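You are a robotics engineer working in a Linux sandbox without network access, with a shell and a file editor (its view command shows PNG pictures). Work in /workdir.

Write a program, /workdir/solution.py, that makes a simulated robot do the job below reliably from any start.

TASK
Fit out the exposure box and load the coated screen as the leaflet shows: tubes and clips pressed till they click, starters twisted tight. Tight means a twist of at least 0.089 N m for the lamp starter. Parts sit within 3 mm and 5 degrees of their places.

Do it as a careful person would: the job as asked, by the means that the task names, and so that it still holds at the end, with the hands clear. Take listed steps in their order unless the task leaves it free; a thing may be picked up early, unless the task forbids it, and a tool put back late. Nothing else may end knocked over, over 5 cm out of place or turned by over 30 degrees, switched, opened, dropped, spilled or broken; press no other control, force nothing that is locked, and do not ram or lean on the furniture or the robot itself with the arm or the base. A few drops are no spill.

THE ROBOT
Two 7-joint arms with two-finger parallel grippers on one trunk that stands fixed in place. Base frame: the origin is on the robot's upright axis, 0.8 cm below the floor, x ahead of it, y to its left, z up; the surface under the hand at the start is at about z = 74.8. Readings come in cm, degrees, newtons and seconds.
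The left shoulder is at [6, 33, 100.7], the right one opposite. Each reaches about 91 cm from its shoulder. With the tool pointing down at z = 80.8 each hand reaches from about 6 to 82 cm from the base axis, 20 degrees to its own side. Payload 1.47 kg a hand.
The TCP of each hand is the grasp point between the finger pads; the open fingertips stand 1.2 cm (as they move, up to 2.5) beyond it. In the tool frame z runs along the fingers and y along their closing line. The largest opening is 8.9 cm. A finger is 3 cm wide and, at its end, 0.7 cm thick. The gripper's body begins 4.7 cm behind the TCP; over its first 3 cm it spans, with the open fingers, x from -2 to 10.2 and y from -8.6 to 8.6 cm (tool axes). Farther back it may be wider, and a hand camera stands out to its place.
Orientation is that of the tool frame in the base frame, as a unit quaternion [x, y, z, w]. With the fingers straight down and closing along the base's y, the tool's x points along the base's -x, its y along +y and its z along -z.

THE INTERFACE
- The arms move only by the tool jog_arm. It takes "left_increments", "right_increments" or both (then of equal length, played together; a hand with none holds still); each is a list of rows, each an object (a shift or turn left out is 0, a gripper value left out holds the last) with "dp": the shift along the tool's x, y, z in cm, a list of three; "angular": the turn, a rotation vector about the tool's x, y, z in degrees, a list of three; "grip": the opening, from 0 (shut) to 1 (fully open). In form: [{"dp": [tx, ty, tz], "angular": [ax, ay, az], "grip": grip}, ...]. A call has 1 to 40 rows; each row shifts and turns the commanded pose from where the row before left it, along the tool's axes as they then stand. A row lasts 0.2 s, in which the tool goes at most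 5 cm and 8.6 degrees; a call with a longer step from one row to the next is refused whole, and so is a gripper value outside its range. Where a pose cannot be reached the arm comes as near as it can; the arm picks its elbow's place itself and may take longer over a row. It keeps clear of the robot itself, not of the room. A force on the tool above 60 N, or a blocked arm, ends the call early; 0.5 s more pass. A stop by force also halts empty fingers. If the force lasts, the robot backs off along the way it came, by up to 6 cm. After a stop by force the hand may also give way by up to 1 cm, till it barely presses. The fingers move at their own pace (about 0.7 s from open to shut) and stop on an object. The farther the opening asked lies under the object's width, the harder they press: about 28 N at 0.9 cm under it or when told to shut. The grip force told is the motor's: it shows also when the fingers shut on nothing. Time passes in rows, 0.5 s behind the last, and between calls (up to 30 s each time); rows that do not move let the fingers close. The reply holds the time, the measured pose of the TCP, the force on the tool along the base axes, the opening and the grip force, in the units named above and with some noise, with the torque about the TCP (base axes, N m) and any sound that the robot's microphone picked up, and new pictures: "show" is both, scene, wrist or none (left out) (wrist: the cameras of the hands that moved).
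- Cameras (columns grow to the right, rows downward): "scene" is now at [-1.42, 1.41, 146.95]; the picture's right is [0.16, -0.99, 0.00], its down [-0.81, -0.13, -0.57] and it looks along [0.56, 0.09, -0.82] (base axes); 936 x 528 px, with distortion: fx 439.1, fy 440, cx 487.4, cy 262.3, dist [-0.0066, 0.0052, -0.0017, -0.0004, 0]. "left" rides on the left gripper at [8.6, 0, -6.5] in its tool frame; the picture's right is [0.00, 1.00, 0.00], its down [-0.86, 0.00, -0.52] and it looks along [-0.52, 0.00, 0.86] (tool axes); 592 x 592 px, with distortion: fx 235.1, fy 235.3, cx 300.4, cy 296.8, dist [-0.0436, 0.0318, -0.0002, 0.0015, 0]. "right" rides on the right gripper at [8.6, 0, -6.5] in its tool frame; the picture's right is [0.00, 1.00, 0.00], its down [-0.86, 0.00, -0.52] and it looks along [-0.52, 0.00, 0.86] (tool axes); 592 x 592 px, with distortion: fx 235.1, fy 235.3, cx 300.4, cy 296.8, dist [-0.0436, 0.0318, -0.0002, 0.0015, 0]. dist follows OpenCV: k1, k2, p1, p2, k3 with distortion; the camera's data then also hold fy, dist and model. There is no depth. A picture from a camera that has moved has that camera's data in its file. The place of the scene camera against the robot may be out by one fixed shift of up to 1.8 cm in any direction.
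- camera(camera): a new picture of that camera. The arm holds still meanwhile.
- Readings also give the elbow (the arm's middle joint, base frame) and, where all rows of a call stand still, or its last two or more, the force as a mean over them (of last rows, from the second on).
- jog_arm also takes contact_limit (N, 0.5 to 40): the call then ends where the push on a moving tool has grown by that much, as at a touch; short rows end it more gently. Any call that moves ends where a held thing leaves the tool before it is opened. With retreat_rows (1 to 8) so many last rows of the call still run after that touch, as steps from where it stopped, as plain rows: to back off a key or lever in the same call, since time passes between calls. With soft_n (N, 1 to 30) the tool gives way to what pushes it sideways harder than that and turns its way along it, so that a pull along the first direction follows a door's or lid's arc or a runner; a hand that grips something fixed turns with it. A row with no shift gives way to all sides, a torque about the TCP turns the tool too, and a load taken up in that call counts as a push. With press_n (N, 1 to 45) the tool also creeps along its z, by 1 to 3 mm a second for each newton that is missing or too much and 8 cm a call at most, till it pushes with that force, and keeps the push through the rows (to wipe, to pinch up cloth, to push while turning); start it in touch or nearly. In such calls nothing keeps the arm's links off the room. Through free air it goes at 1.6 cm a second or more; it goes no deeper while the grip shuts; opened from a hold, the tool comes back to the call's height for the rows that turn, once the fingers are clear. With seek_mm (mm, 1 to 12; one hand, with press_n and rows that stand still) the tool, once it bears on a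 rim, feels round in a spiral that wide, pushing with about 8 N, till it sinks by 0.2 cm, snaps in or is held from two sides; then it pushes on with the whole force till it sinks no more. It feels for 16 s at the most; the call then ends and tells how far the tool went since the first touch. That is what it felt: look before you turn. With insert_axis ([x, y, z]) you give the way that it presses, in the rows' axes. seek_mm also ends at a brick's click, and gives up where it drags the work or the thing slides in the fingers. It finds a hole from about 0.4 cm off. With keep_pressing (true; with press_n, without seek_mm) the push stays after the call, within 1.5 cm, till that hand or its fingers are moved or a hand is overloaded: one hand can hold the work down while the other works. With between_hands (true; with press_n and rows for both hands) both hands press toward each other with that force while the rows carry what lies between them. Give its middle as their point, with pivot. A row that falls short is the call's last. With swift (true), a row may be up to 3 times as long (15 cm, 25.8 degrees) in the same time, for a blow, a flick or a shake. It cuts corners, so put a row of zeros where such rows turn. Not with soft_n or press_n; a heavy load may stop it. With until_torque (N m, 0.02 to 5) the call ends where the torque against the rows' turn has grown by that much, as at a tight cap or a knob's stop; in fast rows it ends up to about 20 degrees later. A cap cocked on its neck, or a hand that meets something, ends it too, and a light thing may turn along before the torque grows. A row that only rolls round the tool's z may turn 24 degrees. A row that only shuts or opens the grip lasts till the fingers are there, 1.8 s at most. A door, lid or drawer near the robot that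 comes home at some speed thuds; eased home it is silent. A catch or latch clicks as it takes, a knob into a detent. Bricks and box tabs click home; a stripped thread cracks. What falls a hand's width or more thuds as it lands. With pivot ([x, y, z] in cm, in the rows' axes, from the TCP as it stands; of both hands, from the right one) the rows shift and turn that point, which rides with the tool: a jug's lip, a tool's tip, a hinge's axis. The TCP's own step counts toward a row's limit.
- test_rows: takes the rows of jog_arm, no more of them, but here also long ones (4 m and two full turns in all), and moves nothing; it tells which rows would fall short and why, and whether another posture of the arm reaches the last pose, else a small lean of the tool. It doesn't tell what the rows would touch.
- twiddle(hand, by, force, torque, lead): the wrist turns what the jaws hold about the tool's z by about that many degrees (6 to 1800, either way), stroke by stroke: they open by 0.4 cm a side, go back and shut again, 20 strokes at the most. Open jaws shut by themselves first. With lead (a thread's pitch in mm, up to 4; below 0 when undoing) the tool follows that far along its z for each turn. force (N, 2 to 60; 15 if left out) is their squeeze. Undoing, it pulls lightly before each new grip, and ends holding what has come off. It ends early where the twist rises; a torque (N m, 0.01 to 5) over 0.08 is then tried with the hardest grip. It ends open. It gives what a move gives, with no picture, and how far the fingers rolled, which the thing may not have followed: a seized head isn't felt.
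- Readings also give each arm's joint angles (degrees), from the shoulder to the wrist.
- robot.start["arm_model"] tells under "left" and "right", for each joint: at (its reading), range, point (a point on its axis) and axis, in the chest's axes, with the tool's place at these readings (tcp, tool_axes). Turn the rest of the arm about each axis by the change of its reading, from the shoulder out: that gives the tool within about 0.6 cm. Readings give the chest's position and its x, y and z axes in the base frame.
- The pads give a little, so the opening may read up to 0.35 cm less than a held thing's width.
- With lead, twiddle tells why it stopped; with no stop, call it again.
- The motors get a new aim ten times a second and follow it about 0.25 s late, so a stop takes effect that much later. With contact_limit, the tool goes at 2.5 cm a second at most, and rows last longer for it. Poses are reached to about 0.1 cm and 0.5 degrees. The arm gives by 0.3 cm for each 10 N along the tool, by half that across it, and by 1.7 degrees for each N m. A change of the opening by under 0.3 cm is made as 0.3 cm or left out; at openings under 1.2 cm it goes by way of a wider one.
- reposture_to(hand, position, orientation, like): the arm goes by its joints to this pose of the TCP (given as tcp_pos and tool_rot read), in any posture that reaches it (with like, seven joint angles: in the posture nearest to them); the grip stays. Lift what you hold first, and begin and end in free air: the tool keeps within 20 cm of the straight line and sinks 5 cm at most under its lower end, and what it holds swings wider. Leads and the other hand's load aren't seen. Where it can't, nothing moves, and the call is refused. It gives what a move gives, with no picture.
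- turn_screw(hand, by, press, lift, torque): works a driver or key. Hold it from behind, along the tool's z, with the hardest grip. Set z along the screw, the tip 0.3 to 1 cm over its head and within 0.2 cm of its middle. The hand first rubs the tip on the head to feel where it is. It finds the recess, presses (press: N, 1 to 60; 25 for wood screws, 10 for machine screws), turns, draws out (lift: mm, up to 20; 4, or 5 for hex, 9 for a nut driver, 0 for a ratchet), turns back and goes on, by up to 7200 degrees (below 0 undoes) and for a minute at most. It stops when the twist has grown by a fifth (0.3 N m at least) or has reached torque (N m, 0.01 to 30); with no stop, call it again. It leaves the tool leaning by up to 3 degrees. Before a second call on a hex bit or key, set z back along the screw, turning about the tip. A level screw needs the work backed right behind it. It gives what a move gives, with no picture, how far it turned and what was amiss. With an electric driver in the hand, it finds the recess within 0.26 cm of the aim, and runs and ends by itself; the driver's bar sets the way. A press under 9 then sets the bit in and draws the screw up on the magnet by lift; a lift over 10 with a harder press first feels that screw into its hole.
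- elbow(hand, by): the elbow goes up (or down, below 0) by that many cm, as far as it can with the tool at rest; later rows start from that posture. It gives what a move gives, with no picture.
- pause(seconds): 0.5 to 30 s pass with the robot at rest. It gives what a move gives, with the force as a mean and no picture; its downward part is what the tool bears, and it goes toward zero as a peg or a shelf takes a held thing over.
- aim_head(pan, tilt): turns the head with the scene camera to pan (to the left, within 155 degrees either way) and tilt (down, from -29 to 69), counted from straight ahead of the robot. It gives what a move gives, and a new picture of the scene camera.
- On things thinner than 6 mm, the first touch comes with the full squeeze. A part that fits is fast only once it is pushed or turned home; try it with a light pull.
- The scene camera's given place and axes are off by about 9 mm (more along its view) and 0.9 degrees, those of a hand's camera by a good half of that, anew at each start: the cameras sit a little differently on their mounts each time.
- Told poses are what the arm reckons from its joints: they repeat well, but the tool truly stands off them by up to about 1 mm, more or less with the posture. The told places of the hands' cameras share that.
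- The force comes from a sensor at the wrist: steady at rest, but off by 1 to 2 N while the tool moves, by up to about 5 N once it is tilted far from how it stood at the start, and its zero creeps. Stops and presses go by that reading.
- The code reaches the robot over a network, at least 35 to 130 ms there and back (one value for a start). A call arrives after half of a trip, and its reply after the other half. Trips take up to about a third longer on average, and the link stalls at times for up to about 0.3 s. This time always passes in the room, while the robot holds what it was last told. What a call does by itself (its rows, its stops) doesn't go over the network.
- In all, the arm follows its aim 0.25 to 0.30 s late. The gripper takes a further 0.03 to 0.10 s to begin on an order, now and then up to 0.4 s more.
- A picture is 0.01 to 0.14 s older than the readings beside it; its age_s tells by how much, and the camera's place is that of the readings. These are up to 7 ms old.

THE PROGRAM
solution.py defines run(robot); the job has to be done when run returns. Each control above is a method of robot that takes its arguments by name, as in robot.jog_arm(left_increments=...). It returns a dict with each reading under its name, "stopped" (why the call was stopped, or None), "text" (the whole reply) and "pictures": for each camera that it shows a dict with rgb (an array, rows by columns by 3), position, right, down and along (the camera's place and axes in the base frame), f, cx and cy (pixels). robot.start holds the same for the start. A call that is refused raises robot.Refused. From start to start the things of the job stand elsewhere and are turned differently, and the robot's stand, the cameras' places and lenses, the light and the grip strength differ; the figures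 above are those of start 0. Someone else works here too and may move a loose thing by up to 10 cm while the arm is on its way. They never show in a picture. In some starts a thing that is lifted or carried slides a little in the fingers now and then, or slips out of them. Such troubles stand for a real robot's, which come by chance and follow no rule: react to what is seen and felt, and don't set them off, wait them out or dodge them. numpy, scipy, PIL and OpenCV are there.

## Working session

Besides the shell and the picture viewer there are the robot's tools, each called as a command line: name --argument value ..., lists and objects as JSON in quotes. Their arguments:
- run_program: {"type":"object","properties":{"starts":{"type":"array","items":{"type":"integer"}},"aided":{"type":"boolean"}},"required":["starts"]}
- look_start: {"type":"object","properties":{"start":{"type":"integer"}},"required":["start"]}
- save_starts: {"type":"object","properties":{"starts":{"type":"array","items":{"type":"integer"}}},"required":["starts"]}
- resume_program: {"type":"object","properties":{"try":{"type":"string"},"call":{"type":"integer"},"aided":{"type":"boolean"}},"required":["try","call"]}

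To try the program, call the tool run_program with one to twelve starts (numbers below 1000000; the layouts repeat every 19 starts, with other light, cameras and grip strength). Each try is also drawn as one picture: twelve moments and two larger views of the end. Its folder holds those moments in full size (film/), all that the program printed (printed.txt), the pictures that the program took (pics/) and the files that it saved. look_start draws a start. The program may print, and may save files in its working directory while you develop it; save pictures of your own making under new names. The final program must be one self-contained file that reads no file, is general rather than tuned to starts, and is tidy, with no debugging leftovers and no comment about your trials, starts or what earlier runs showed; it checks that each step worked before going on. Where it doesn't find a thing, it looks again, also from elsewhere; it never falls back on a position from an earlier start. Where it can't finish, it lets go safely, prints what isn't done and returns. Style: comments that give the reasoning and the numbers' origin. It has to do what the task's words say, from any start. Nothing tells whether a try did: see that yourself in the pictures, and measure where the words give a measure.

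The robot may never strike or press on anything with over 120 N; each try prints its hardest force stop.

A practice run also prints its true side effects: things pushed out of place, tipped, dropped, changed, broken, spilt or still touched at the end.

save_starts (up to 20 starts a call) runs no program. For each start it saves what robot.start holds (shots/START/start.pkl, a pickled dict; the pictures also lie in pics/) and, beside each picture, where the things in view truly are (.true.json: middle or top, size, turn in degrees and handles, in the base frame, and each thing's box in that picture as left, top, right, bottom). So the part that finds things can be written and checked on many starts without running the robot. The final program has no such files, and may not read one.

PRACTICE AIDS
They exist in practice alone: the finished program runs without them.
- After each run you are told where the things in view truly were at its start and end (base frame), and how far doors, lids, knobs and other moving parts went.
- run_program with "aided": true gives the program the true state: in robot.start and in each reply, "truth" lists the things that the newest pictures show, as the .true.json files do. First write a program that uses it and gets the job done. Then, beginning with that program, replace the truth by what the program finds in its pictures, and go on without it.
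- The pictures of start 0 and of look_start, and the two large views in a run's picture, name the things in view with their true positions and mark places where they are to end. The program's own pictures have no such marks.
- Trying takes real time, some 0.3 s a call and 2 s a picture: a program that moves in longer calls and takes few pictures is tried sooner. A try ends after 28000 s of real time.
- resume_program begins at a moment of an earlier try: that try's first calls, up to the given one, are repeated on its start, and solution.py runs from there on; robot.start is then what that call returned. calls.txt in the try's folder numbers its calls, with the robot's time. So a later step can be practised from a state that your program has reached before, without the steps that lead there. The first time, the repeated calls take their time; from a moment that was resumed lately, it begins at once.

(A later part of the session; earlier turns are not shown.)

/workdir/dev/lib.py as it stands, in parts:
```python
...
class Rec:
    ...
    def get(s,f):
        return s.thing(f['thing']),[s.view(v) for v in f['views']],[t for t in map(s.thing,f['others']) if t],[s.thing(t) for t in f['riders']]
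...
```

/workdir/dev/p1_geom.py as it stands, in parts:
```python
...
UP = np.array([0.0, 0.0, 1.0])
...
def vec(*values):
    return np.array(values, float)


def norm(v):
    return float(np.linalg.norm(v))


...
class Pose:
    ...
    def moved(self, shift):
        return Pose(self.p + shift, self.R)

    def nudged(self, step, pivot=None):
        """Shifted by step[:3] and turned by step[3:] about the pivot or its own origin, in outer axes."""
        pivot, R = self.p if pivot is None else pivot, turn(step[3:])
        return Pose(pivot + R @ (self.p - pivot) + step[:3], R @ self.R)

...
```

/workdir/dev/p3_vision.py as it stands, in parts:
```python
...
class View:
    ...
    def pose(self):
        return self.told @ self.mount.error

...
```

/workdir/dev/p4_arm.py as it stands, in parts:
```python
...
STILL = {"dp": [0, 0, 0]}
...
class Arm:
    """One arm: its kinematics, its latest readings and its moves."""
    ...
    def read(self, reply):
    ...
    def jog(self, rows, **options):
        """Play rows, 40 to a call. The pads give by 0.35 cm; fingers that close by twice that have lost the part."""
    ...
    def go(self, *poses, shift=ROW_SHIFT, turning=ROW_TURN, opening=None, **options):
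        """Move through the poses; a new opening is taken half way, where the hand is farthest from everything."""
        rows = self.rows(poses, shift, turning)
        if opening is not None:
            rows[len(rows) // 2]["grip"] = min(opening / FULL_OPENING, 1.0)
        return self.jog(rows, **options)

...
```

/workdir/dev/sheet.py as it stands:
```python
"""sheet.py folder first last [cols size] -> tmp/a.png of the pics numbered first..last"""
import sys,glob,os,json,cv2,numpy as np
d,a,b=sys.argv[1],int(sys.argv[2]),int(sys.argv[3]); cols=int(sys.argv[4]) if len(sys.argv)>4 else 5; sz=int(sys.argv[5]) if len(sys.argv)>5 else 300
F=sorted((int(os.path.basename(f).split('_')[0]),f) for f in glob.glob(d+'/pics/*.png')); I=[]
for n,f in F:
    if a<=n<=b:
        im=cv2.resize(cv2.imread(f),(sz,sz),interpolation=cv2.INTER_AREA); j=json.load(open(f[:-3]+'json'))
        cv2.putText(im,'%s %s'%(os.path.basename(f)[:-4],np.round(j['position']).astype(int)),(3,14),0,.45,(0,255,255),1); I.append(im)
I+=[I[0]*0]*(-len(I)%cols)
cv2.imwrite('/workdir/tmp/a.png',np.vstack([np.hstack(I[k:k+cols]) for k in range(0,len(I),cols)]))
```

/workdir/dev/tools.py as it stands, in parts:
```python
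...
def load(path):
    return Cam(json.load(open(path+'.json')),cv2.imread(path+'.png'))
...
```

View /workdir/tmp/a.png

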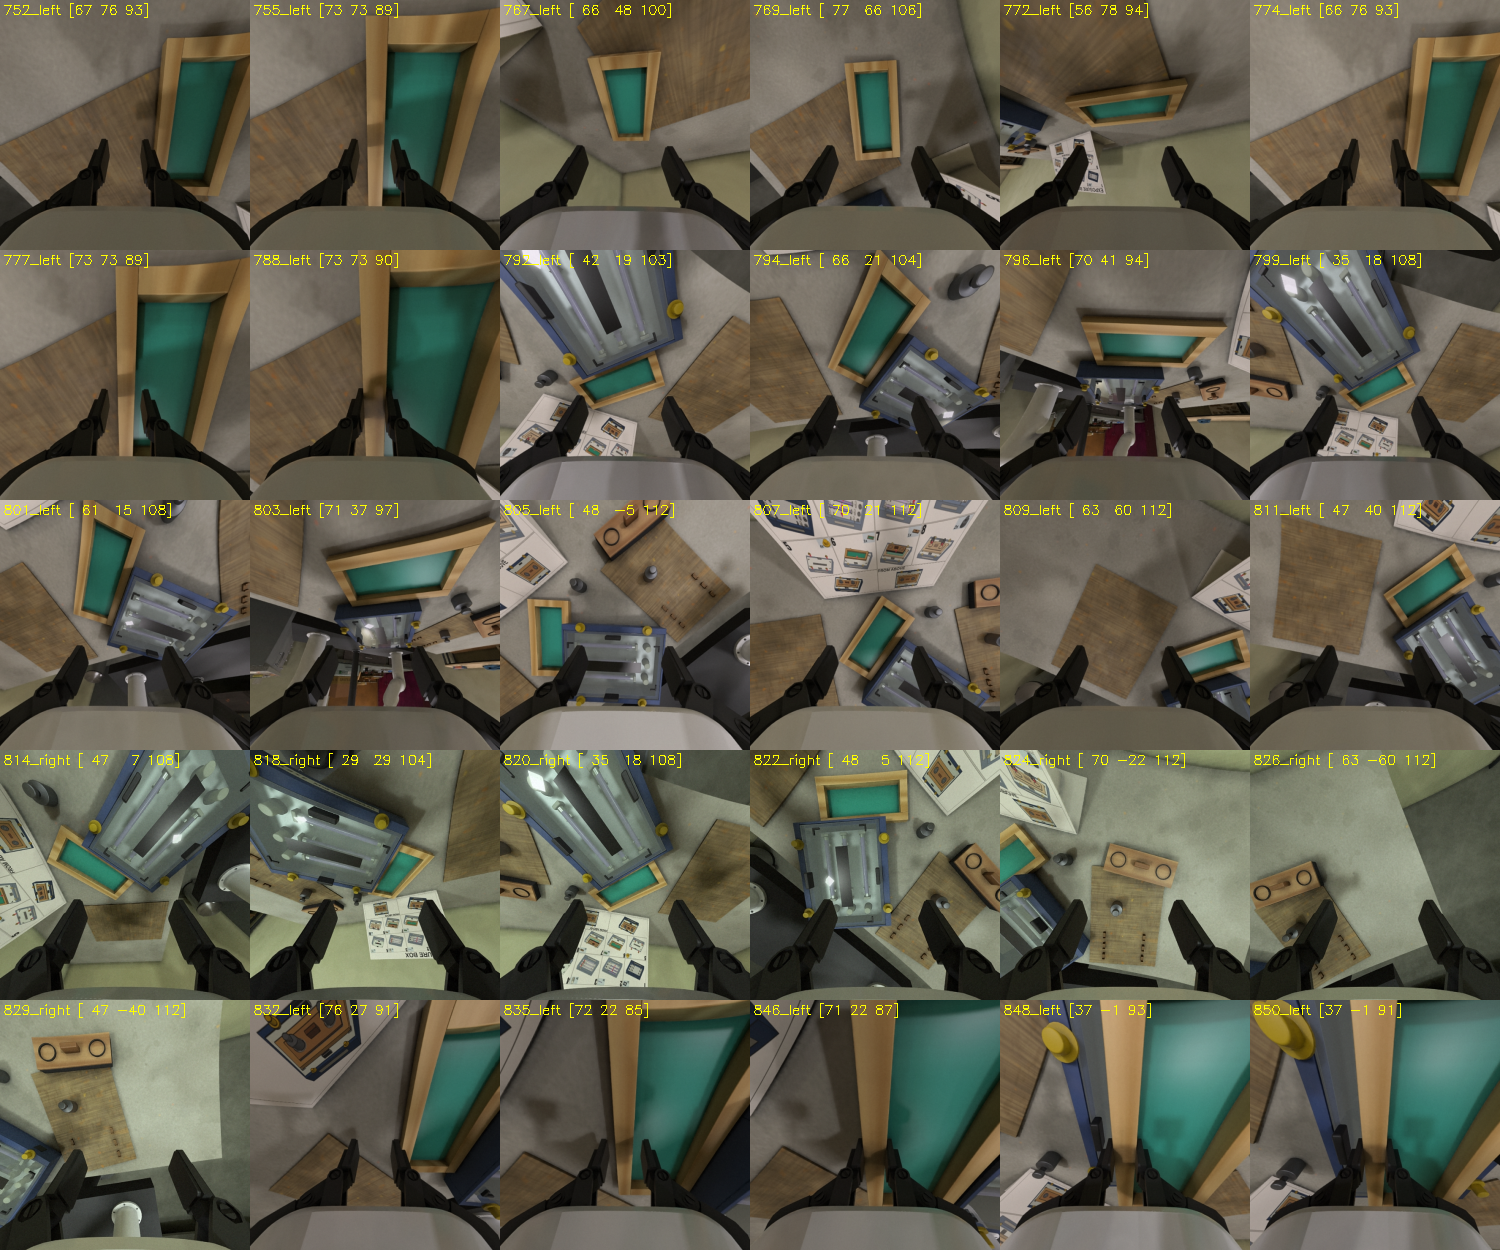

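```bash
cd /workdir && python3 - <<'E'
import cv2,numpy as np,json
d='runs/044_start115/pics/'
cv2.imwrite('tmp/a.png',np.hstack([cv2.imread(d+n+'_left.png') for n in ('777','788','846')]))
for n in ('755','777','788','835','846'): print(open(d+n+'_left.json').read()[:170])
E
cat dev/lib.py | head -80
```

```text
{"position": [73.45, 72.85, 88.94], "right": [0.8989, -0.4366, -0.0359], "down": [-0.4082, -0.8645, 0.2931], "along": [-0.159, -0.2489, -0.9554], "f": 235.1, "cx": 300.4,
{"position": [72.76, 73.1, 88.94], "right": [0.9039, -0.4262, -0.0374], "down": [-0.3972, -0.8685, 0.2962], "along": [-0.1588, -0.2529, -0.9544], "f": 235.1, "cx": 300.4,
{"position": [72.85, 73.2, 89.55], "right": [0.9008, -0.4327, -0.0376], "down": [-0.4018, -0.8632, 0.3058], "along": [-0.1647, -0.2603, -0.9514], "f": 235.1, "cx": 300.4,
{"position": [71.6, 21.72, 85.48], "right": [-0.6918, -0.722, 0.0132], "down": [-0.612, 0.5959, 0.5201], "along": [-0.3834, 0.3517, -0.854], "f": 235.1, "cx": 300.4, "cy"
{"position": [71.49, 21.84, 86.84], "right": [-0.6981, -0.716, 0.0057], "down": [-0.6099, 0.5989, 0.519], "along": [-0.375, 0.3588, -0.8548], "f": 235.1, "cx": 300.4, "cy
import os,glob,json,pickle
_d=os.path.dirname(os.path.abspath(__file__))
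def source(upto=99): return ''.join(open(f).read() for f in sorted(glob.glob(_d+'/p[0-9]*_*.py')) if int(os.path.basename(f)[1])<=upto)
exec(compile(source(),'all_src','exec'))
from tools import grid
np.set_printoptions(linewidth=200,precision=2,suppress=True)
TC=Pose([8.6,0,-6.5],np.array([[0,1,0],[-0.8557,0,-0.5175],[-0.5175,0,0.8557]]).T)
def loadview(path,mount=None,width=8.88):
    d=json.load(open(path+'.json')); d['rgb']=cv2.imread(path+'.png')[...,::-1]
    v=View(d,mount); v.rgb=d['rgb']
    if 'scene' not in path:
        v.tool=v.told@TC.inv(); v.hand=[Thing(gripper(width,BLACK if width>8 else HIDES),v.tool)]
    return v
def draw(view,things,others=(),k=2,crop=None,flip=True):
    im=cv2.resize(view.rgb[...,::-1].astype(np.uint8),None,fx=k,fy=k,interpolation=cv2.INTER_CUBIC)
    for t in things:
        l,n,p=outline(t,view,[o for o in list(others)+list(things) if o is not t])
        for q in view.project(t.pose(l)): cv2.circle(im,(int(round((q[0]+0.5)*k-0.5)),int(round((q[1]+0.5)*k-0.5))),1,(0,0,255),-1)
    if crop:
        c=view.project(things[0].pose(things[0].hull.middle))*k; im=cv2.getRectSubPix(im,(crop,crop),(float(c[0]),float(c[1])))
    return np.ascontiguousarray(im[::-1,::-1]) if flip else im
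def shapefit(make,par,free,pose,views,mount=None,psig=(1,1,1,1e-3,1e-3,3),reaches=(6,4,3,2,2,2),others=(),calfit=True):
    """dev: fit shape parameters too (make(par)->solids); edge points ride with their solid's scaled coordinates"""
    from scipy.optimize import least_squares
    par=dict(par)
    for reach in reaches:
        sol=make(par); th=Thing(sol,pose); F=[]
        for v in views:
            l,n,p=outline(th,v,others)
            if not len(l): continue
            px=v.project(pose(l)); off,cl=find_edges(v,px,n,p,reach)
            D=np.array([np.abs(s.distance(l))+(0 if s.paint>PLAIN else 9)+_edgedist(s,l) for s in sol]); own=D.argmin(0)
            F.append((v,l,n,px+off[:,None]*n,cl,own))
        e0=mount.error if mount else None
        def un(x):
            q=dict(par); q.update({k:par[k]+x[12+i] for i,k in enumerate(free)})
            return q,pose.nudged(x[:6]*psig),(e0.nudged(x[6:12]*calfit) if mount else None)
        def res(x):
            q,ps,e=un(x); s2=make(q); out=[]
            for v,l,n,ed,cl,own in F:
                l2=l.copy()
                for j in np.unique(own):
                    a,b=sol[j],s2[j]; m=own==j; rel=(l[m]-a.middle); sc=np.tile(b.half/a.half,(m.sum(),1))
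                    if getattr(a,'bore',0):
                        inner=np.hypot(rel[:,0],rel[:,1])<(a.bore+a.radius)/2; sc[inner,:2]=b.bore/a.bore
                    l2[m]=b.middle+rel*sc
                out.append(((v.project(ps(l2),v.told@e if e is not None and v.mount is mount else None)-ed)*n).sum(1)*cl)
            return np.concatenate(out+[x*0.3])
        r=least_squares(res,np.zeros(12+len(free)),loss='cauchy',f_scale=0.2*reach,max_nfev=15)
        par,pose,e=un(r.x)
        if mount: mount.error=e
    print('n',len(r.fun),'med|res| %.2f'%np.median(np.abs(r.fun)),'pose',pose.p,'yaw %.2f'%pose.yaw,pose.axis, *(('cal',mount.error.p,turn_of(mount.error.R)) if mount else ()))
    print({k:round(float(par[k]),2) for k in free})
    return par,pose
def _edgedist(s,l):
    if isinstance(s,Block):
        q=np.sort(np.abs(np.abs(l-s.middle)-s.half),1); return q[:,1]
    return 0
def cal0(side):
    p,R,_=pickle.load(open(_d+'/../tmp/cal6.pkl','rb'))[0,side]; m=Mount(); m.error=Pose(p,R); return m
def ortho(v,pose,w,h,res=0.05):
    a=(np.arange(int(w/res))+0.5)*res-w/2; b=(np.arange(int(h/res))+0.5)*res-h/2
    Pn=pose(np.stack([*np.meshgrid(a,-b),np.zeros((len(b),len(a)))],-1)); m=v.project(Pn).astype(np.float32)
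    return cv2.remap(v.rgb[...,::-1].astype(np.uint8),m,None,cv2.INTER_CUBIC)
def gridded(v,pose,w,h,res):
    im=ortho(v,pose,w,h,res)
    for x in range(-int(w/2),int(w/2)+1):
        for y in range(-int(h/2),int(h/2)+1):
            cv2.circle(im,(int((x+w/2)/res),int((h/2-y)/res)),2 if x%5==0 and y%5==0 else 0,(0,0,255),-1)
    return im

def survey_views(s):
    LOG,T=pickle.load(open(_d+f'/../data/{s}/log.pkl','rb'))
    fs=sorted(g[:-4] for g in glob.glob(_d+f'/../data/{s}/*.png') if '000_' not in g)
    M={'left':Mount(),'right':Mount()}; V={'left':[],'right':[]}
    for f in fs[1:]:
        side=f.split('_')[-1]; V[side].append(loadview(f,M[side]))
    return loadview(fs[0]),V,T
KINDS={k.name:k for k in (BOX,)+ORDER}
def from_truth(t):
```

View /workdir/tmp/a.png

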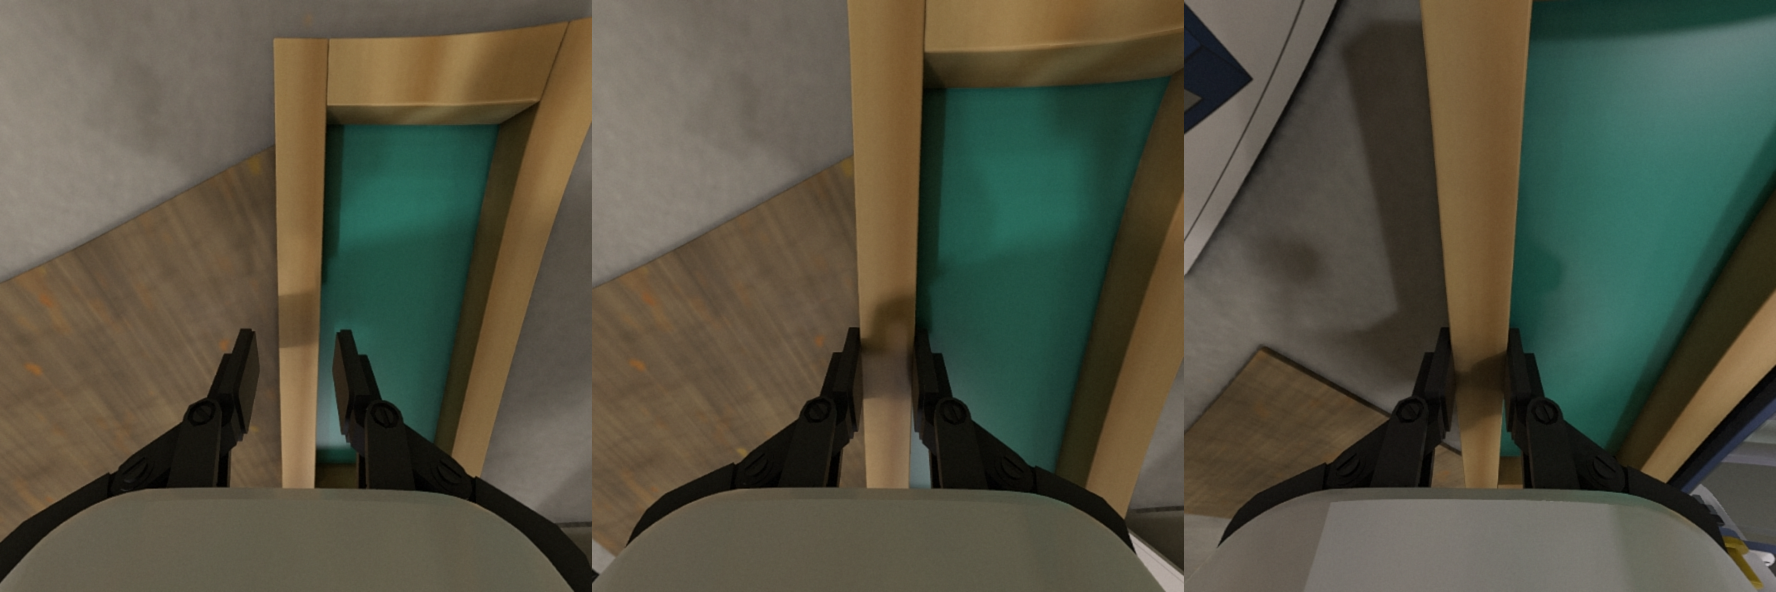

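```bash
cd /workdir && cp solution.py tmp/solution_044.py && cat dev/slips.py; ls data | tr '\n' ' '; cat > solution.py <<'E'
def run(robot):
    print(robot.start['text'])
    r=robot.jog_arm(left_increments=[{'dp':[0,0,0]}],show='both')
    T=r['truth']; T=T.get('things',[]) if isinstance(T,dict) else T
    for t in T:
        if t['name'] in ('coated screen','exposure box'): print(t)
E
```

```text
import sys; sys.path.insert(0,'/workdir/dev')
from lib import *
for d in sorted(glob.glob(f'/workdir/data/{sys.argv[1]}_start*')):
    R=Rec(d); last=-1; n=0
    for f in R.fits:
        if f['who']=='measure_grasp' and f['n']!=last:
            last=f['n']; n+=1; t=R.thing(f['thing']); tool=Pose(*f['views'][0][4][0][1:]); e=terr(f,t)@tool.R
            e2=terr(f,t.at(Pose(*f['result'][:2])))@tool.R
            if max(norm(e),norm(e2))>0.22: print(d[-7:],f['n'],t.kind.name,'prior',e,'after',e2,'%.2f'%f['result'][2])
    print(d[-7:],n)
024_start0 024_start20 024_start22 024_start25 025_start20 025_start23 025_start25 025_start27 025_start28 025_start29 025_start31 025_start33 026_start38 026_start39 026_start40 026_start41 026_start42 026_start43 026_start44 026_start45 029_start44 029_start46 029_start47 029_start48 029_start49 029_start50 029_start51 029_start52 029_start53 029_start54 029_start59 029_start61 032_start39 032_start44 032_start46 032_start47 032_start48 032_start49 032_start51 032_start53 032_start55 032_start59 035_start46 035_start48 035_start50 035_start51 035_start52 035_start53 035_start54 035_start56 036_start56 036_start57 036_start58 036_start60 036_start62 036_start63 036_start64 036_start65 036_start66 036_start67 039_start67 039_start68 039_start69 039_start70 039_start71 039_start72 039_start73 039_start74 039_start75 039_start76 039_start77 039_start78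 041_start79 041_start80 041_start81 041_start82 041_start83 041_start84 041_start85 041_start86 041_start87 041_start88 041_start89 041_start90 042_start59 042_start61 042_start71 042_start79 042_start81 042_start82 042_start87 042_start97 043_start100 043_start101 043_start102 043_start103 043_start91 043_start92 043_start93 043_start94 043_start95 043_start96 043_start98 043_start99 044_start108 044_start110 044_start113 044_start115 20 23 29 30 31 32 33 34 35 36 
```

resume_program --try "runs/044_start115" --call 735 --aided true

```text
start 115: the program ran to its end; ended at 1215 s after 1 calls; force stops 0; side effects: ex screen is still touched; picture: runs/045_start115/film.png
truly, at the start (base frame, cm): exposure box middle [48.7, 20.7, 77.2], turned -91.0 degrees; acrylic pane middle [43.5, 61.4, 75.4], turned -91.0 degrees; coated screen middle [75.7, 64.3, 74.9], turned 64.0 degrees; pressure pad middle [71.3, -18.8, 76.6], turned 77.0 degrees; steel weight middle [67.8, 1.2, 76.7], turned 97.0 degrees; steel weight middle [55.5, -10.9, 77.0], turned 155.0 degrees; lamp tube middle [33.3, -13.9, 75.1], turned -91.0 degrees; lamp tube middle [38.0, -14.0, 75.1], turned -91.0 degrees; lamp tube middle [42.7, -14.1, 75.1], turned -91.0 degrees; lamp starter middle [49.0, -2.8, 75.7], turned 89.0 degrees; lamp starter middle [48.8, -8.2, 75.7], turned 89.0 degrees; lamp starter middle [47.1, -11.7, 74.9], turned 21.0 degrees; pane clip middle [41.0, 0.3, 74.7], turned 119.0 degrees; pane clip middle [48.4, -25.8, 74.8], turned 89.0 degrees; pane clip middle [59.0, -19.7, 74.8], turned -143.0 degrees; pane clip middle [59.9, -29.7, 74.6], turned 162.0 degrees
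truly, at the end (base frame, cm): exposure box middle [40.9, 13.7, 77.2], turned -116.0 degrees; acrylic pane middle [41.0, 13.7, 81.0], turned -116.0 degrees; coated screen middle [57.5, 27.9, 83.6], turned -37.0 degrees; pressure pad middle [70.3, -25.8, 76.6], turned 80.0 degrees; steel weight middle [67.8, 0.7, 76.4], turned 97.0 degrees; steel weight middle [54.1, -18.5, 77.0], turned 157.0 degrees; lamp tube middle [47.8, 13.6, 76.4], turned -116.0 degrees; lamp tube middle [42.2, 16.4, 76.4], turned -116.0 degrees; lamp tube middle [36.6, 19.1, 76.4], turned -116.0 degrees; lamp starter middle [29.9, 5.4, 77.1], turned 32.0 degrees; lamp starter middle [35.5, 2.7, 77.1], turned 18.0 degrees; lamp starter middle [41.1, 0.0, 77.1], turned -35.0 degrees; pane clip middle [57.5, 17.8, 80.9], turned -179.0 degrees; pane clip middle [33.9, 29.3, 80.9], turned 18.0 degrees; pane clip middle [24.3, 9.5, 80.9], turned -121.0 degrees; pane clip middle [47.8, -2.0, 80.9], turned 116.0 degrees
time_s: 1214.6
left_tcp_pos: [60.87, 32.5, 88.33]
left_tool_rot: [0.929, -0.351, 0.113, 0.029]
left_force: [4.2, 3.0, 0.3]
left_moment: [-0.04, -0.2, 0.45]
left_grip_width: 2.75
left_grip_force: 27.5
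left_joint angles: [-12.3, 13.9, 11.1, 117.8, 8.6, 38.1, -49.5]
left_elbow: [17.99, 34.6, 127.9]
right_tcp_pos: [28.66, -55.67, 105.95]
right_tool_rot: [0.925, -0.381, 0.001, -0.001]
right_force: [-0.3, 1.7, 0.5]
right_moment: [-0.27, -0.05, 0.0]
right_grip_width: 3.36
right_grip_force: 0.1
right_joint angles: [-26.5, -32.3, -14.0, 130.3, -7.4, 81.2, 7.5]
right_elbow: [-4.69, -29.11, 128.2]
left joints allow a turn about the tool's z of: [130.0, -230.0]
chest position: [-0.01, 0.01, 100.69]
chest axes: [[1.0, 0.0, -0.0001], [0.0, 1.0, -0.0001], [0.0001, 0.0001, 1.0]]
head pan, tilt: [8.4, 48.0]
{'name': 'exposure box', 'centre': [40.9, 13.7, 77.2], 'size': [35.0, 28.0, 7.8], 'yaw': -116.0, 'tilt': 0, 'foot_top_z': [73.3, 81.1]}
{'name': 'coated screen', 'centre': [57.5, 27.9, 83.6], 'size': [30.0, 15.0, 2.2], 'yaw': -37.0, 'tilt': 17, 'foot_top_z': [80.2, 87.0]}
```

```bash
cd /workdir; cat > dev/sags.py <<'E'
import sys,glob,re
name=sys.argv[1]
for d in sorted(sum((glob.glob(f'/workdir/data/{r}_start*') for r in sys.argv[2:]),[])):
    try: Ls=open(d+'/log.txt').read().split('\n')
    except FileNotFoundError: continue
    cur=None; out=[]
    for l in Ls:
        m=re.search(r'\] +pick (.*?)@.*?lean(\d+).*?lean(\d+)',l)
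        if m:
            cur=[ 'lean'+m[2]] if m[1]==name else None
            if cur: out.append(cur)
        if not cur: continue
        if m:=re.search(r'WEIGHT .* ([\d.]+) w ([\d.]+)',l): cur.append('W%s w%s'%m.groups())
        if 'in hand' in l:
            m=re.search(r'tilt (\d+)',l); cur.append('t'+(m[1] if m else '0'))
        if '  drag ' in l: cur.append('drag')
        if 'TROUBLE' in l: cur.append('!'+l.split('TROUBLE')[1][-24:]); cur=None
    print(d.split('/')[-1],' | '.join(' '.join(c) for c in out))
E
python3 dev/sags.py "coated screen" 039 041 042 043
```

```text
039_start67 lean0 t0 W2.1 w2.50 t1 t0
039_start68 lean0 t1 W3.8 w2.47 t1 t1
039_start69 lean2 t2 W3.5 w2.48 t1 t1
039_start70 lean0 t0 W2.1 w2.52 t0 t0
039_start71 lean15 t4 W3.1 w2.55 t0 t0
039_start72 lean0 t0 W2.0 w2.48 t0 t1
039_start73 lean0 t0 W2.3 w2.51 t1 t0 !reen is not in its place | lean0 t0 W1.8 w2.47 t1 t1
039_start74 lean0 t0 W2.7 w2.48 t2 t1 t0 t1
039_start75 lean0 t0 W3.2 w2.49 t1 t1
039_start76 lean2 t2 W3.1 w2.50 t1 t1
039_start77 lean3 t2 W2.1 w2.48 t2 t1
039_start78 lean30 t0 W2.0 w2.52 t0 t0
041_start79 lean30 t0 W2.1 w2.52 t0 t0
041_start80 lean15 W0.0 w4.08 | lean1 W0.0 w4.08 | lean0 t0 W1.2 w2.52 t1 t1
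041_start81 lean30 t0 W1.5 w2.53 t0 t0
041_start82 lean15 t1 W3.6 w2.48 t1 t1
041_start83 lean0 t0 W1.1 w2.48 t1 t1
041_start84 lean0 t0 W1.5 w2.52 t0 t0
041_start85 lean0 t0 W1.6 w2.48 t1 t1
041_start86 lean0 t0 W2.9 w2.53 t0 t0
041_start87 lean0 t8 W4.8 w2.64 !ipped out of the fingers | lean0 t6 W5.7 w2.64 !ipped out of the fingers | lean0 t8 W5.0 w2.64 !ipped out of the fingers | lean0 t8 W4.7 w2.64 !ipped out of the fingers | lean3 t3 W5.2 w2.48 t0 t2
041_start88 lean2 t2 W2.0 w2.49 t1 t1
041_start89 lean0 t0 W1.1 w2.48 t1 t1 !reen is not in its place | lean0 t0 W0.3 w2.48 t0 t1
041_start90 lean15 t1 W2.4 w2.48 t2 t0
042_start59 lean30 W0.0 w2.52 drag | lean1 W0.0 w4.03 | lean1 W0.0 w4.03 | lean0 t0 W3.1 w2.49 t1 t1
042_start61 lean15 W0.0 w2.53 drag | lean0 t0 W2.8 w2.49 t0 t0
042_start71 lean15 W0.0 w2.47 drag | lean0 W0.0 w4.03 | lean2 W0.0 w4.03 | lean0 t0 W3.7 w2.47 t0 t1
042_start79 lean30 W0.0 w2.52 drag | lean0 !ipped out of the fingers | lean0 t0 W1.6 w2.52 t0 t0
042_start81 lean30 W0.0 w2.48 drag | lean1 t0 W1.6 w2.48 t0 t0
042_start82 lean15 W0.0 w2.52 drag | lean0 t0 W4.3 w2.48 t1 t1 !reen is not in its place | lean0 t0 W3.8 w2.52 t0 t0
042_start87 lean0 t1 W5.3 w2.48 t1 t1
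042_start97 lean30 W0.0 w2.47 drag | lean0 t0 W3.3 w2.52 t0 t0
043_start100 lean30 W0.0 w2.48 drag | lean0 t0 W3.4 w2.52 t0 t0
043_start101 lean15 W0.0 w2.54 drag | lean0 t0 W1.5 w2.54 t0 t1
043_start102 lean0 t0 W4.3 w2.48 t0 t0
043_start103 lean0 t0 W2.0 w2.48 t1 t0
043_start91 lean0 t0 W1.8 w2.48 t0 t0
043_start92 lean0 t0 W1.3 w2.48 t1 t1
043_start93 lean0 t0 W2.1 w2.48 t1 t0
043_start94 lean0 t0 W4.0 w2.53 t1 t0
043_start95 lean2 t2 W2.0 w2.52 t0 t0
043_start96 lean14 t3 W2.4 w2.48 t0 t0
043_start98 lean30 W0.0 w2.52 drag | lean0 t0 W2.2 w2.52 t0 t1
043_start99 lean15 W0.0 w2.49 drag | lean0 t0 W2.4 w2.49 t0 t0
```

```bash
cd /workdir; cat dev/p[0-9]*_*.py > solution.py; cat >> solution.py <<'E'
np.set_printoptions(precision=2,suppress=True)
def run(robot):
    a=Arm(robot,'left')
    def tell(w):
        r=a.jog([STILL]*2,show='wrist'); T=r['truth']; T=T.get('things',[]) if isinstance(T,dict) else T
        print(w,r['time_s'],a.pose.p,a.wrench.ravel(),a.width,[(t['centre'],t['tilt'],t['foot_top_z']) for t in T if t['name']=='coated screen'])
    tell('0')
    for k in range(3): a.jog([STILL]*10); tell('wait')
    a.go(a.pose.moved(6*UP),shift=2); tell('up')
    for k in range(3): a.go(a.pose.moved([-7,0,0]),shift=2); tell('in')
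    for k in range(2): a.go(a.pose.nudged(vec(0,0,0,0,0,-30)),turning=4); tell('turn')
E
```

```text
(no output)
```

resume_program --try "runs/044_start115" --call 734 --aided true

```text
start 115: the program ran to its end; ended at 1234 s after 19 calls; force stops 0; side effects: ex screen is still touched; picture: runs/046_start115/film.png
truly, at the start (base frame, cm): exposure box middle [48.7, 20.7, 77.2], turned -91.0 degrees; acrylic pane middle [43.5, 61.4, 75.4], turned -91.0 degrees; coated screen middle [75.7, 64.3, 74.9], turned 64.0 degrees; pressure pad middle [71.3, -18.8, 76.6], turned 77.0 degrees; steel weight middle [67.8, 1.2, 76.7], turned 97.0 degrees; steel weight middle [55.5, -10.9, 77.0], turned 155.0 degrees; lamp tube middle [33.3, -13.9, 75.1], turned -91.0 degrees; lamp tube middle [38.0, -14.0, 75.1], turned -91.0 degrees; lamp tube middle [42.7, -14.1, 75.1], turned -91.0 degrees; lamp starter middle [49.0, -2.8, 75.7], turned 89.0 degrees; lamp starter middle [48.8, -8.2, 75.7], turned 89.0 degrees; lamp starter middle [47.1, -11.7, 74.9], turned 21.0 degrees; pane clip middle [41.0, 0.3, 74.7], turned 119.0 degrees; pane clip middle [48.4, -25.8, 74.8], turned 89.0 degrees; pane clip middle [59.0, -19.7, 74.8], turned -143.0 degrees; pane clip middle [59.9, -29.7, 74.6], turned 162.0 degrees
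truly, at the end (base frame, cm): exposure box middle [48.6, 20.7, 77.2], turned -92.0 degrees; acrylic pane middle [48.7, 20.7, 81.0], turned -92.0 degrees; coated screen middle [48.9, 61.8, 81.6], turned 5.0 degrees; pressure pad middle [71.3, -18.8, 76.6], turned 77.0 degrees; steel weight middle [67.8, 1.2, 76.7], turned 97.0 degrees; steel weight middle [55.5, -10.9, 77.0], turned 155.0 degrees; lamp tube middle [54.8, 23.6, 76.4], turned -91.0 degrees; lamp tube middle [48.6, 23.7, 76.4], turned -92.0 degrees; lamp tube middle [42.4, 23.9, 76.4], turned -92.0 degrees; lamp starter middle [42.0, 8.7, 77.1], turned 57.0 degrees; lamp starter middle [48.2, 8.5, 77.1], turned 42.0 degrees; lamp starter middle [54.4, 8.4, 77.1], turned -11.0 degrees; pane clip middle [62.0, 31.4, 80.9], turned -154.0 degrees; pane clip middle [35.8, 32.1, 80.9], turned 42.0 degrees; pane clip middle [35.2, 10.1, 80.9], turned -97.0 degrees; pane clip middle [61.4, 9.4, 80.9], turned 141.0 degrees
0 1206.6 [69.56 67.1  81.2 ] [ 0.2  0.4 -2.2  0.   0.2  0. ] 2.53 [([75.2, 64.5, 79.0], 2, [77.4, 80.7])]
wait 1210.2 [69.56 67.11 81.2 ] [ 0.3   0.4  -2.4  -0.01  0.2   0.  ] 2.53 [([75.2, 64.5, 79.0], 2, [77.4, 80.7])]
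wait 1213.8 [69.56 67.11 81.2 ] [ 0.3   0.5  -2.3  -0.03  0.2   0.  ] 2.53 [([75.2, 64.5, 79.0], 2, [77.4, 80.7])]
wait 1217.5 [69.56 67.11 81.2 ] [ 0.3   0.3  -2.4   0.    0.2   0.01] 2.53 [([75.1, 64.5, 79.0], 2, [77.4, 80.7])]
up 1219.8 [69.65 67.07 87.2 ] [ 0.1   0.3  -2.2   0.    0.14  0.  ] 2.96 [([74.3, 64.5, 81.6], 29, [75.5, 87.7])]
in 1222.3 [62.6  67.09 87.19] [ 0.1   0.3  -2.3   0.01  0.15  0.  ] 2.96 [([67.3, 64.5, 81.6], 29, [75.5, 87.6])]
in 1224.7 [55.63 67.11 87.22] [ 0.4   0.3  -2.2   0.01  0.19  0.02] 2.96 [([60.3, 64.6, 81.6], 29, [75.5, 87.7])]
in 1227.1 [48.6  67.12 87.23] [ 0.3   0.4  -2.1  -0.02  0.18  0.01] 2.96 [([53.3, 64.6, 81.6], 29, [75.6, 87.7])]
turn 1230.4 [48.63 67.11 87.23] [ 0.3   0.3  -2.1   0.05  0.12 -0.01] 2.96 [([51.4, 62.6, 81.6], 28, [75.6, 87.6])]
turn 1233.6 [48.66 67.1  87.23] [ 0.2   0.5  -1.8   0.06  0.06 -0.01] 2.96 [([48.9, 61.8, 81.6], 28, [75.7, 87.6])]
```

```bash
cd /workdir; mkdir -p data/046_start115; cp -r runs/046_start115/pics data/046_start115/; python3 - <<'E'
import glob,re,numpy as np,collections
n=collections.Counter(); sl=collections.Counter()
for d in sorted(sum((glob.glob(f'/workdir/data/{r}_start*') for r in ('035','036','039','041','042','043')),[])):
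    Ls=open(d+'/log.txt').read().split('\n'); first=0; phase=''
    for l in Ls:
        if re.search(r'\] +(place|set_down|hand_over) ',l): first=1; phase='carry'
        if 'close_on' in l: phase='lift'
        if 'slipped out' in l: sl[l.split('TROUBLE the ')[1][:12],phase]+=1
        if 'in hand' in l and first:
            first=0; phase='hover'; m=re.search(r'in hand (.*) step \[(.*?)\] \[(.*?)\] share (\S+) was err \[(.*?)\]( tilt \d+)?',l)
            if not m: continue
            n[m[1]]+=1; p,r,e=(np.array(m[k].split(),float) for k in (2,3,5))
            if np.abs(r).max()>3 or np.linalg.norm(e)>0.35: print(d[-11:],m[1],p,r,m[4],'err',e,m[6])
print(n); print(sl)
E
```

```text
035_start48 lamp tube [-0.01  0.02 -0.  ] [-0.  -0.5 -0. ] 0.74 err [ 0.12 -0.52  0.14]  tilt 11
035_start48 coated screen [-0.  0.  0.] [ 0. -0.  0.] 0.13 err [-0.21 -0.03  0.85]  tilt 20
035_start48 coated screen [ 0.  0. -0.] [-0. -0.  0.] 0.03 err [-0.11 -0.17  0.83]  tilt 20
035_start53 steel weight [ 0.  0. -0.] [-0.  0.  0.] 0.27 err [-0.19  0.01 -0.3 ]  tilt 1
035_start56 lamp starter [ 0. -0. -0.] [-0. -0. -0.] 0.26 err [ 0.09 -0.39 -0.1 ]  tilt 135
035_start56 lamp starter [-0.03 -0.01 -0.46] [ 0.  -1.2  0. ] 0.60 err [ 0.28  0.06 -0.3 ]  tilt 177
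035_start56 lamp starter [ 0.02 -0.    0.23] [ 0.  -3.3  0. ] 0.49 err [-0.   -0.17  0.1 ]  tilt 87
036_start57 pane clip [0.02 0.   0.26] [-0.   0.2 -0. ] 0.91 err [0.07 0.07 0.34] None
036_start58 pressure pad [ 0.05 -0.01  0.59] [ 0.  0. -0.] 0.68 err [-0.21 -0.02  0.47]  tilt 1
036_start65 coated screen [-0.1   0.02  0.07] [ 0.7 -0.2  0.1] 0.38 err [0.08 0.05 0.76]  tilt 2
036_start66 lamp tube [-0.03 -0.01  0.  ] [0.  0.1 0.2] 0.57 err [-0.02 -0.04  0.36]  tilt 12
039_start68 pane clip [-0.01 -0.    0.07] [ 0.  -7.8  0. ] 0.46 err [0.02 0.01 0.13]  tilt 1
039_start72 pressure pad [ 0. -0.  0.] [ 0. -0. -0.] 0.09 err [-0.05 -0.05  0.42] None
039_start74 lamp starter [ 0.01 -0.    0.2 ] [-0.  -3.9  0. ] 0.45 err [0.02 0.09 0.22]  tilt 2
039_start74 acrylic pane [ 0.   -0.02  0.02] [ 2.2 -0.3 -0. ] 0.50 err [-0.08 -0.06  0.43]  tilt 1
039_start74 coated screen [-0.03 -0.04  0.52] [-2.   0.1 -0. ] 0.86 err [ 0.06 -0.01  0.95]  tilt 2
039_start77 coated screen [-0.01  0.    0.68] [-2.5 -0.1 -0.1] 0.91 err [ 0.03 -0.01  1.2 ]  tilt 2
041_start79 acrylic pane [-0.02 -0.03  0.23] [ 1.2 -0.  -0. ] 0.59 err [ 0.   -0.01  0.56]  tilt 1
041_start82 lamp starter [-0.12  0.01 -0.19] [-0.1 -0.7 -0. ] 0.76 err [ 0.3   0.14 -0.17]  tilt 180
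041_start85 lamp starter [-0.03  0.   -0.24] [-0.1  3.1 -0. ] 0.56 err [ 0.1   0.01 -0.07]  tilt 178
041_start87 coated screen [0.03 0.01 0.16] [ 5.4 -0.1 -0. ] 0.67 err [ 0.01 -0.14  1.44]  tilt 6
041_start87 coated screen [0.05 0.01 0.05] [ 8.5 -0.5  0.1] 0.55 err [-0.02 -0.18  1.99]  tilt 8
041_start87 coated screen [ 0.03 -0.02  0.21] [-7.5 -0.5 -0. ] 0.80 err [ 0.06 -0.14  1.92]  tilt 8
041_start89 coated screen [ 0. -0. -0.] [0. 0. 0.] 0.05 err [-0.    0.05  0.8 ]  tilt 1
041_start90 coated screen [-0.14  0.02  0.36] [ 1.9  0.4 -0.1] 0.84 err [-0.13  0.11  0.71]  tilt 2
042_start61 acrylic pane [-0.02  0.01  0.01] [-1.5  0.1 -0.3] 0.68 err [-0.02  0.08  0.45]  tilt 9
042_start61 coated screen [ 0.01 -0.    0.26] [ 0.5 -0.3  0.1] 0.76 err [ 0.04 -0.03  0.36] None
042_start61 steel weight [0. 0. 0.] [-0. -0.  0.] 0.26 err [-0.19 -0.14  0.33]  tilt 1
042_start61 steel weight [ 0.  0. -0.] [-0.  0. -0.] 0.18 err [-0.26 -0.18 -0.21] None
43_start103 acrylic pane [-0.03 -0.01  0.57] [ 0.3  0.2 -0.1] 0.83 err [-0.02 -0.08  0.69]  tilt 1
043_start93 lamp starter [-0.01  0.   -0.18] [-0.   3.9  0. ] 0.47 err [0.05 0.02 0.01]  tilt 179
043_start93 lamp starter [-0.01  0.   -0.21] [-0. -4. -0.] 0.82 err [ 0.06 -0.21  0.03]  tilt 138
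043_start93 lamp starter [ 0.  0. -0.] [ 0. -0. -0.] 0.27 err [0.06 0.04 0.39]  tilt 45
043_start93 lamp starter [ 0. -0.  0.] [-0.  0. -0.] 0.39 err [0.26 0.2  0.42]  tilt 2
043_start93 coated screen [0.09 0.02 0.34] [ 1.   0.4 -0.1] 0.78 err [0.06 0.09 0.58]  tilt 1
Counter({'lamp starter': 372, 'pane clip': 254, 'lamp tube': 178, 'steel weight': 121, 'coated screen': 71, 'acrylic pane': 64, 'pressure pad': 62})
Counter({('coated scree', 'carry'): 5, ('acrylic pane', 'lift'): 1, ('steel weight', 'lift'): 1, ('pressure pad', 'lift'): 1, ('coated scree', 'lift'): 1})
```

```bash
cd /workdir && cat > dev/ends.py <<'E'
import sys,glob,pickle,numpy as np
np.set_printoptions(precision=2,suppress=True,linewidth=200,floatmode='fixed',sign=' ')
A=[]
for d in sorted(sum((glob.glob(f'/workdir/data/{r}_start*') for r in sys.argv[1:]),[])):
    try: F=pickle.load(open(d+'/fits.pkl','rb'))
    except Exception: continue
    T=F[-1]['truth']; T=T.get('things',[]) if isinstance(T,dict) else T
    g=lambda n:np.array([t['centre'] for t in T if t['name']==n])
    b=[t for t in T if t['name']=='exposure box'][0]; c=np.vstack([g('exposure box'),*( [g('pane clip')] if len(g('pane clip'))==4 and np.abs(g('pane clip').mean(0)-g('exposure box'))[0,:2].max()<.15 else [])]).mean(0)[:2]
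    a=np.radians(b['yaw']); R=np.array([[np.cos(a),-np.sin(a)],[np.sin(a),np.cos(a)]])
    try: o=[(g(n)[0,:2]-c)@R for n in ('acrylic pane','coated screen','pressure pad')]+[(g('steel weight').mean(0)[:2]-c)@R]
    except Exception: continue
    if np.abs(o).max()<1: A.append(o); print(d[-12:],*o,np.linalg.norm(o,axis=1))
A=np.array(A); print(A.std(0), np.percentile(np.linalg.norm(A,axis=2),[50,90,100],axis=0))
E
python3 dev/ends.py 039 041 043; python3 dev/sheet.py runs/044_start108 0 0 2>/dev/null; ls runs/044_start108/pics/*.png | xargs -n1 basename | sort -n | tail -50 | tr '\n' ' '
```

```text
/039_start67 [ 0.02 -0.00] [ 0.02 -0.00] [ 0.11 -0.11] [ 0.12 -0.01] [ 0.02  0.02  0.16  0.12]
/039_start68 [ 0.04  0.01] [ 0.07  0.11] [-0.03  0.13] [ 0.10  0.05] [ 0.04  0.13  0.13  0.11]
/039_start69 [ 0.00  0.00] [ 0.11 -0.08] [ 0.08  0.11] [-0.04 -0.06] [ 0.00  0.14  0.14  0.07]
/039_start70 [-0.04 -0.03] [-0.05  0.07] [-0.05  0.07] [-0.11  0.11] [ 0.04  0.09  0.09  0.16]
/039_start71 [-0.02 -0.04] [-0.12 -0.03] [-0.03 -0.14] [-0.02  0.01] [ 0.04  0.13  0.14  0.02]
/039_start72 [ 0.02  0.02] [ 0.01  0.12] [ 0.12  0.03] [ 0.06  0.12] [ 0.03  0.12  0.12  0.14]
/039_start73 [ 0.01 -0.10] [ 0.01 -0.10] [ 0.01 -0.10] [ 0.00 -0.05] [ 0.10  0.10  0.10  0.05]
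/039_start74 [ 0.07  0.02] [ 0.10  0.12] [ 0.07  0.02] [ 0.12  0.01] [ 0.07  0.15  0.07  0.12]
/039_start75 [-0.10  0.01] [ 0.01  0.10] [ 0.10 -0.01] [ 0.06  0.10] [ 0.10  0.10  0.10  0.11]
/039_start76 [-0.03  0.10] [-0.02 -0.00] [-0.01 -0.10] [-0.01 -0.05] [ 0.10  0.02  0.10  0.05]
/039_start77 [-0.04 -0.06] [-0.04  0.04] [-0.04  0.04] [ 0.06  0.09] [ 0.07  0.06  0.06  0.11]
/039_start78 [ 0.04 -0.01] [ 0.06 -0.11] [ 0.14  0.00] [ 0.21 -0.09] [ 0.04  0.13  0.14  0.22]
/041_start79 [-0.08  0.12] [-0.08  0.12] [-0.13 -0.01] [-0.13 -0.01] [ 0.14  0.14  0.13  0.13]
/041_start80 [-0.12 -0.09] [-0.03 -0.07] [ 0.07 -0.05] [ 0.11  0.01] [ 0.15  0.07  0.08  0.11]
/041_start81 [ 0.09  0.04] [ 0.02 -0.08] [ 0.02 -0.08] [-0.04 -0.04] [ 0.10  0.08  0.08  0.06]
/041_start82 [-0.01 -0.08] [-0.02  0.02] [-0.02  0.02] [ 0.08  0.03] [ 0.08  0.03  0.03  0.08]
/041_start83 [-0.06 -0.00] [-0.16 -0.00] [-0.06 -0.00] [-0.06  0.15] [ 0.06  0.16  0.06  0.16]
/041_start84 [-0.04 -0.10] [-0.14 -0.00] [-0.04 -0.00] [-0.04  0.05] [ 0.11  0.14  0.04  0.06]
/041_start85 [-0.02  0.01] [-0.09  0.13] [-0.09  0.13] [ 0.02  0.15] [ 0.02  0.16  0.16  0.15]
/041_start86 [ 0.02 -0.00] [ 0.02 -0.00] [ 0.02 -0.00] [ 0.08  0.09] [ 0.02  0.02  0.02  0.12]
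/041_start87 [-0.03  0.07] [-0.17  0.03] [-0.03  0.07] [-0.02  0.18] [ 0.07  0.17  0.07  0.18]
/041_start88 [ 0.08  0.13] [-0.00  0.02] [-0.09 -0.09] [-0.19 -0.11] [ 0.16  0.02  0.13  0.22]
/041_start89 [ 0.00  0.00] [ 0.00  0.00] [ 0.08  0.11] [ 0.00  0.30] [ 0.00  0.00  0.14  0.30]
/041_start90 [-0.00 -0.02] [-0.09  0.09] [-0.10 -0.01] [-0.00 -0.02] [ 0.02  0.13  0.10  0.02]
043_start100 [ 0.12 -0.09] [ 0.00 -0.02] [ 0.00 -0.02] [-0.09 -0.04] [ 0.16  0.02  0.02  0.10]
043_start101 [ 0.11 -0.07] [ 0.20  0.03] [ 0.10  0.03] [ 0.04  0.07] [ 0.13  0.20  0.10  0.09]
043_start102 [ 0.06  0.06] [ 0.06 -0.04] [-0.04  0.06] [ 0.06  0.11] [ 0.08  0.07  0.07  0.13]
043_start103 [-0.10 -0.00] [-0.00  0.10] [ 0.00  0.00] [-0.05  0.05] [ 0.10  0.10  0.00  0.07]
/043_start91 [-0.10 -0.09] [-0.00  0.02] [-0.00  0.02] [ 0.15  0.03] [ 0.13  0.02  0.02  0.15]
/043_start92 [-0.10 -0.04] [-0.10 -0.04] [-0.10  0.06] [-0.05  0.01] [ 0.11  0.11  0.12  0.05]
/043_start93 [-0.01  0.02] [-0.14 -0.04] [-0.14 -0.04] [ 0.01 -0.09] [ 0.03  0.14  0.14  0.09]
/043_start94 [-0.04 -0.08] [-0.04  0.02] [ 0.06  0.02] [ 0.11  0.01] [ 0.09  0.04  0.06  0.11]
/043_start95 [ 0.01  0.08] [ 0.02 -0.02] [ 0.02 -0.02] [ 0.07  0.04] [ 0.08  0.03  0.03  0.08]
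/043_start96 [-0.06 -0.06] [-0.16  0.04] [ 0.04  0.14] [-0.01  0.14] [ 0.08  0.16  0.15  0.14]
/043_start98 [ 0.05  0.04] [ 0.05  0.04] [-0.00 -0.09] [-0.14 -0.04] [ 0.06  0.06  0.09  0.14]
/043_start99 [-0.05 -0.03] [ 0.04 -0.01] [ 0.02  0.09] [ 0.07  0.10] [ 0.06  0.04  0.09  0.12]
[[ 0.06  0.06]
 [ 0.08  0.06]
 [ 0.07  0.07]
 [ 0.09  0.09]] [[ 0.08  0.10  0.09  0.11]
 [ 0.13  0.16  0.14  0.17]
 [ 0.16  0.20  0.16  0.30]]
694_right.png 696_right.png 724_left.png 727_left.png 740_left.png 742_left.png 758_left.png 761_left.png 772_left.png 776_left.png 778_left.png 802_left.png 804_left.png 829_left.png 831_left.png 854_left.png 856_left.png 866_left.png 868_left.png 880_left.png 882_left.png 884_left.png 886_left.png 889_left.png 901_left.png 904_left.png 906_left.png 934_left.png 936_left.png 939_right.png 943_right.png 954_right.png 956_right.png 980_right.png 982_right.png 984_right.png 987_right.png 999_right.png 1002_right.png 1016_right.png 1018_right.png 1022_left.png 1025_left.png 1037_left.png 1039_left.png 1053_left.png 1055_left.png 1057_left.png 1059_left.png 1061_left.png 
```

```bash
cd /workdir && python3 dev/sheet.py runs/044_start108 740 936 6 250
```

```text
(no output)
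```

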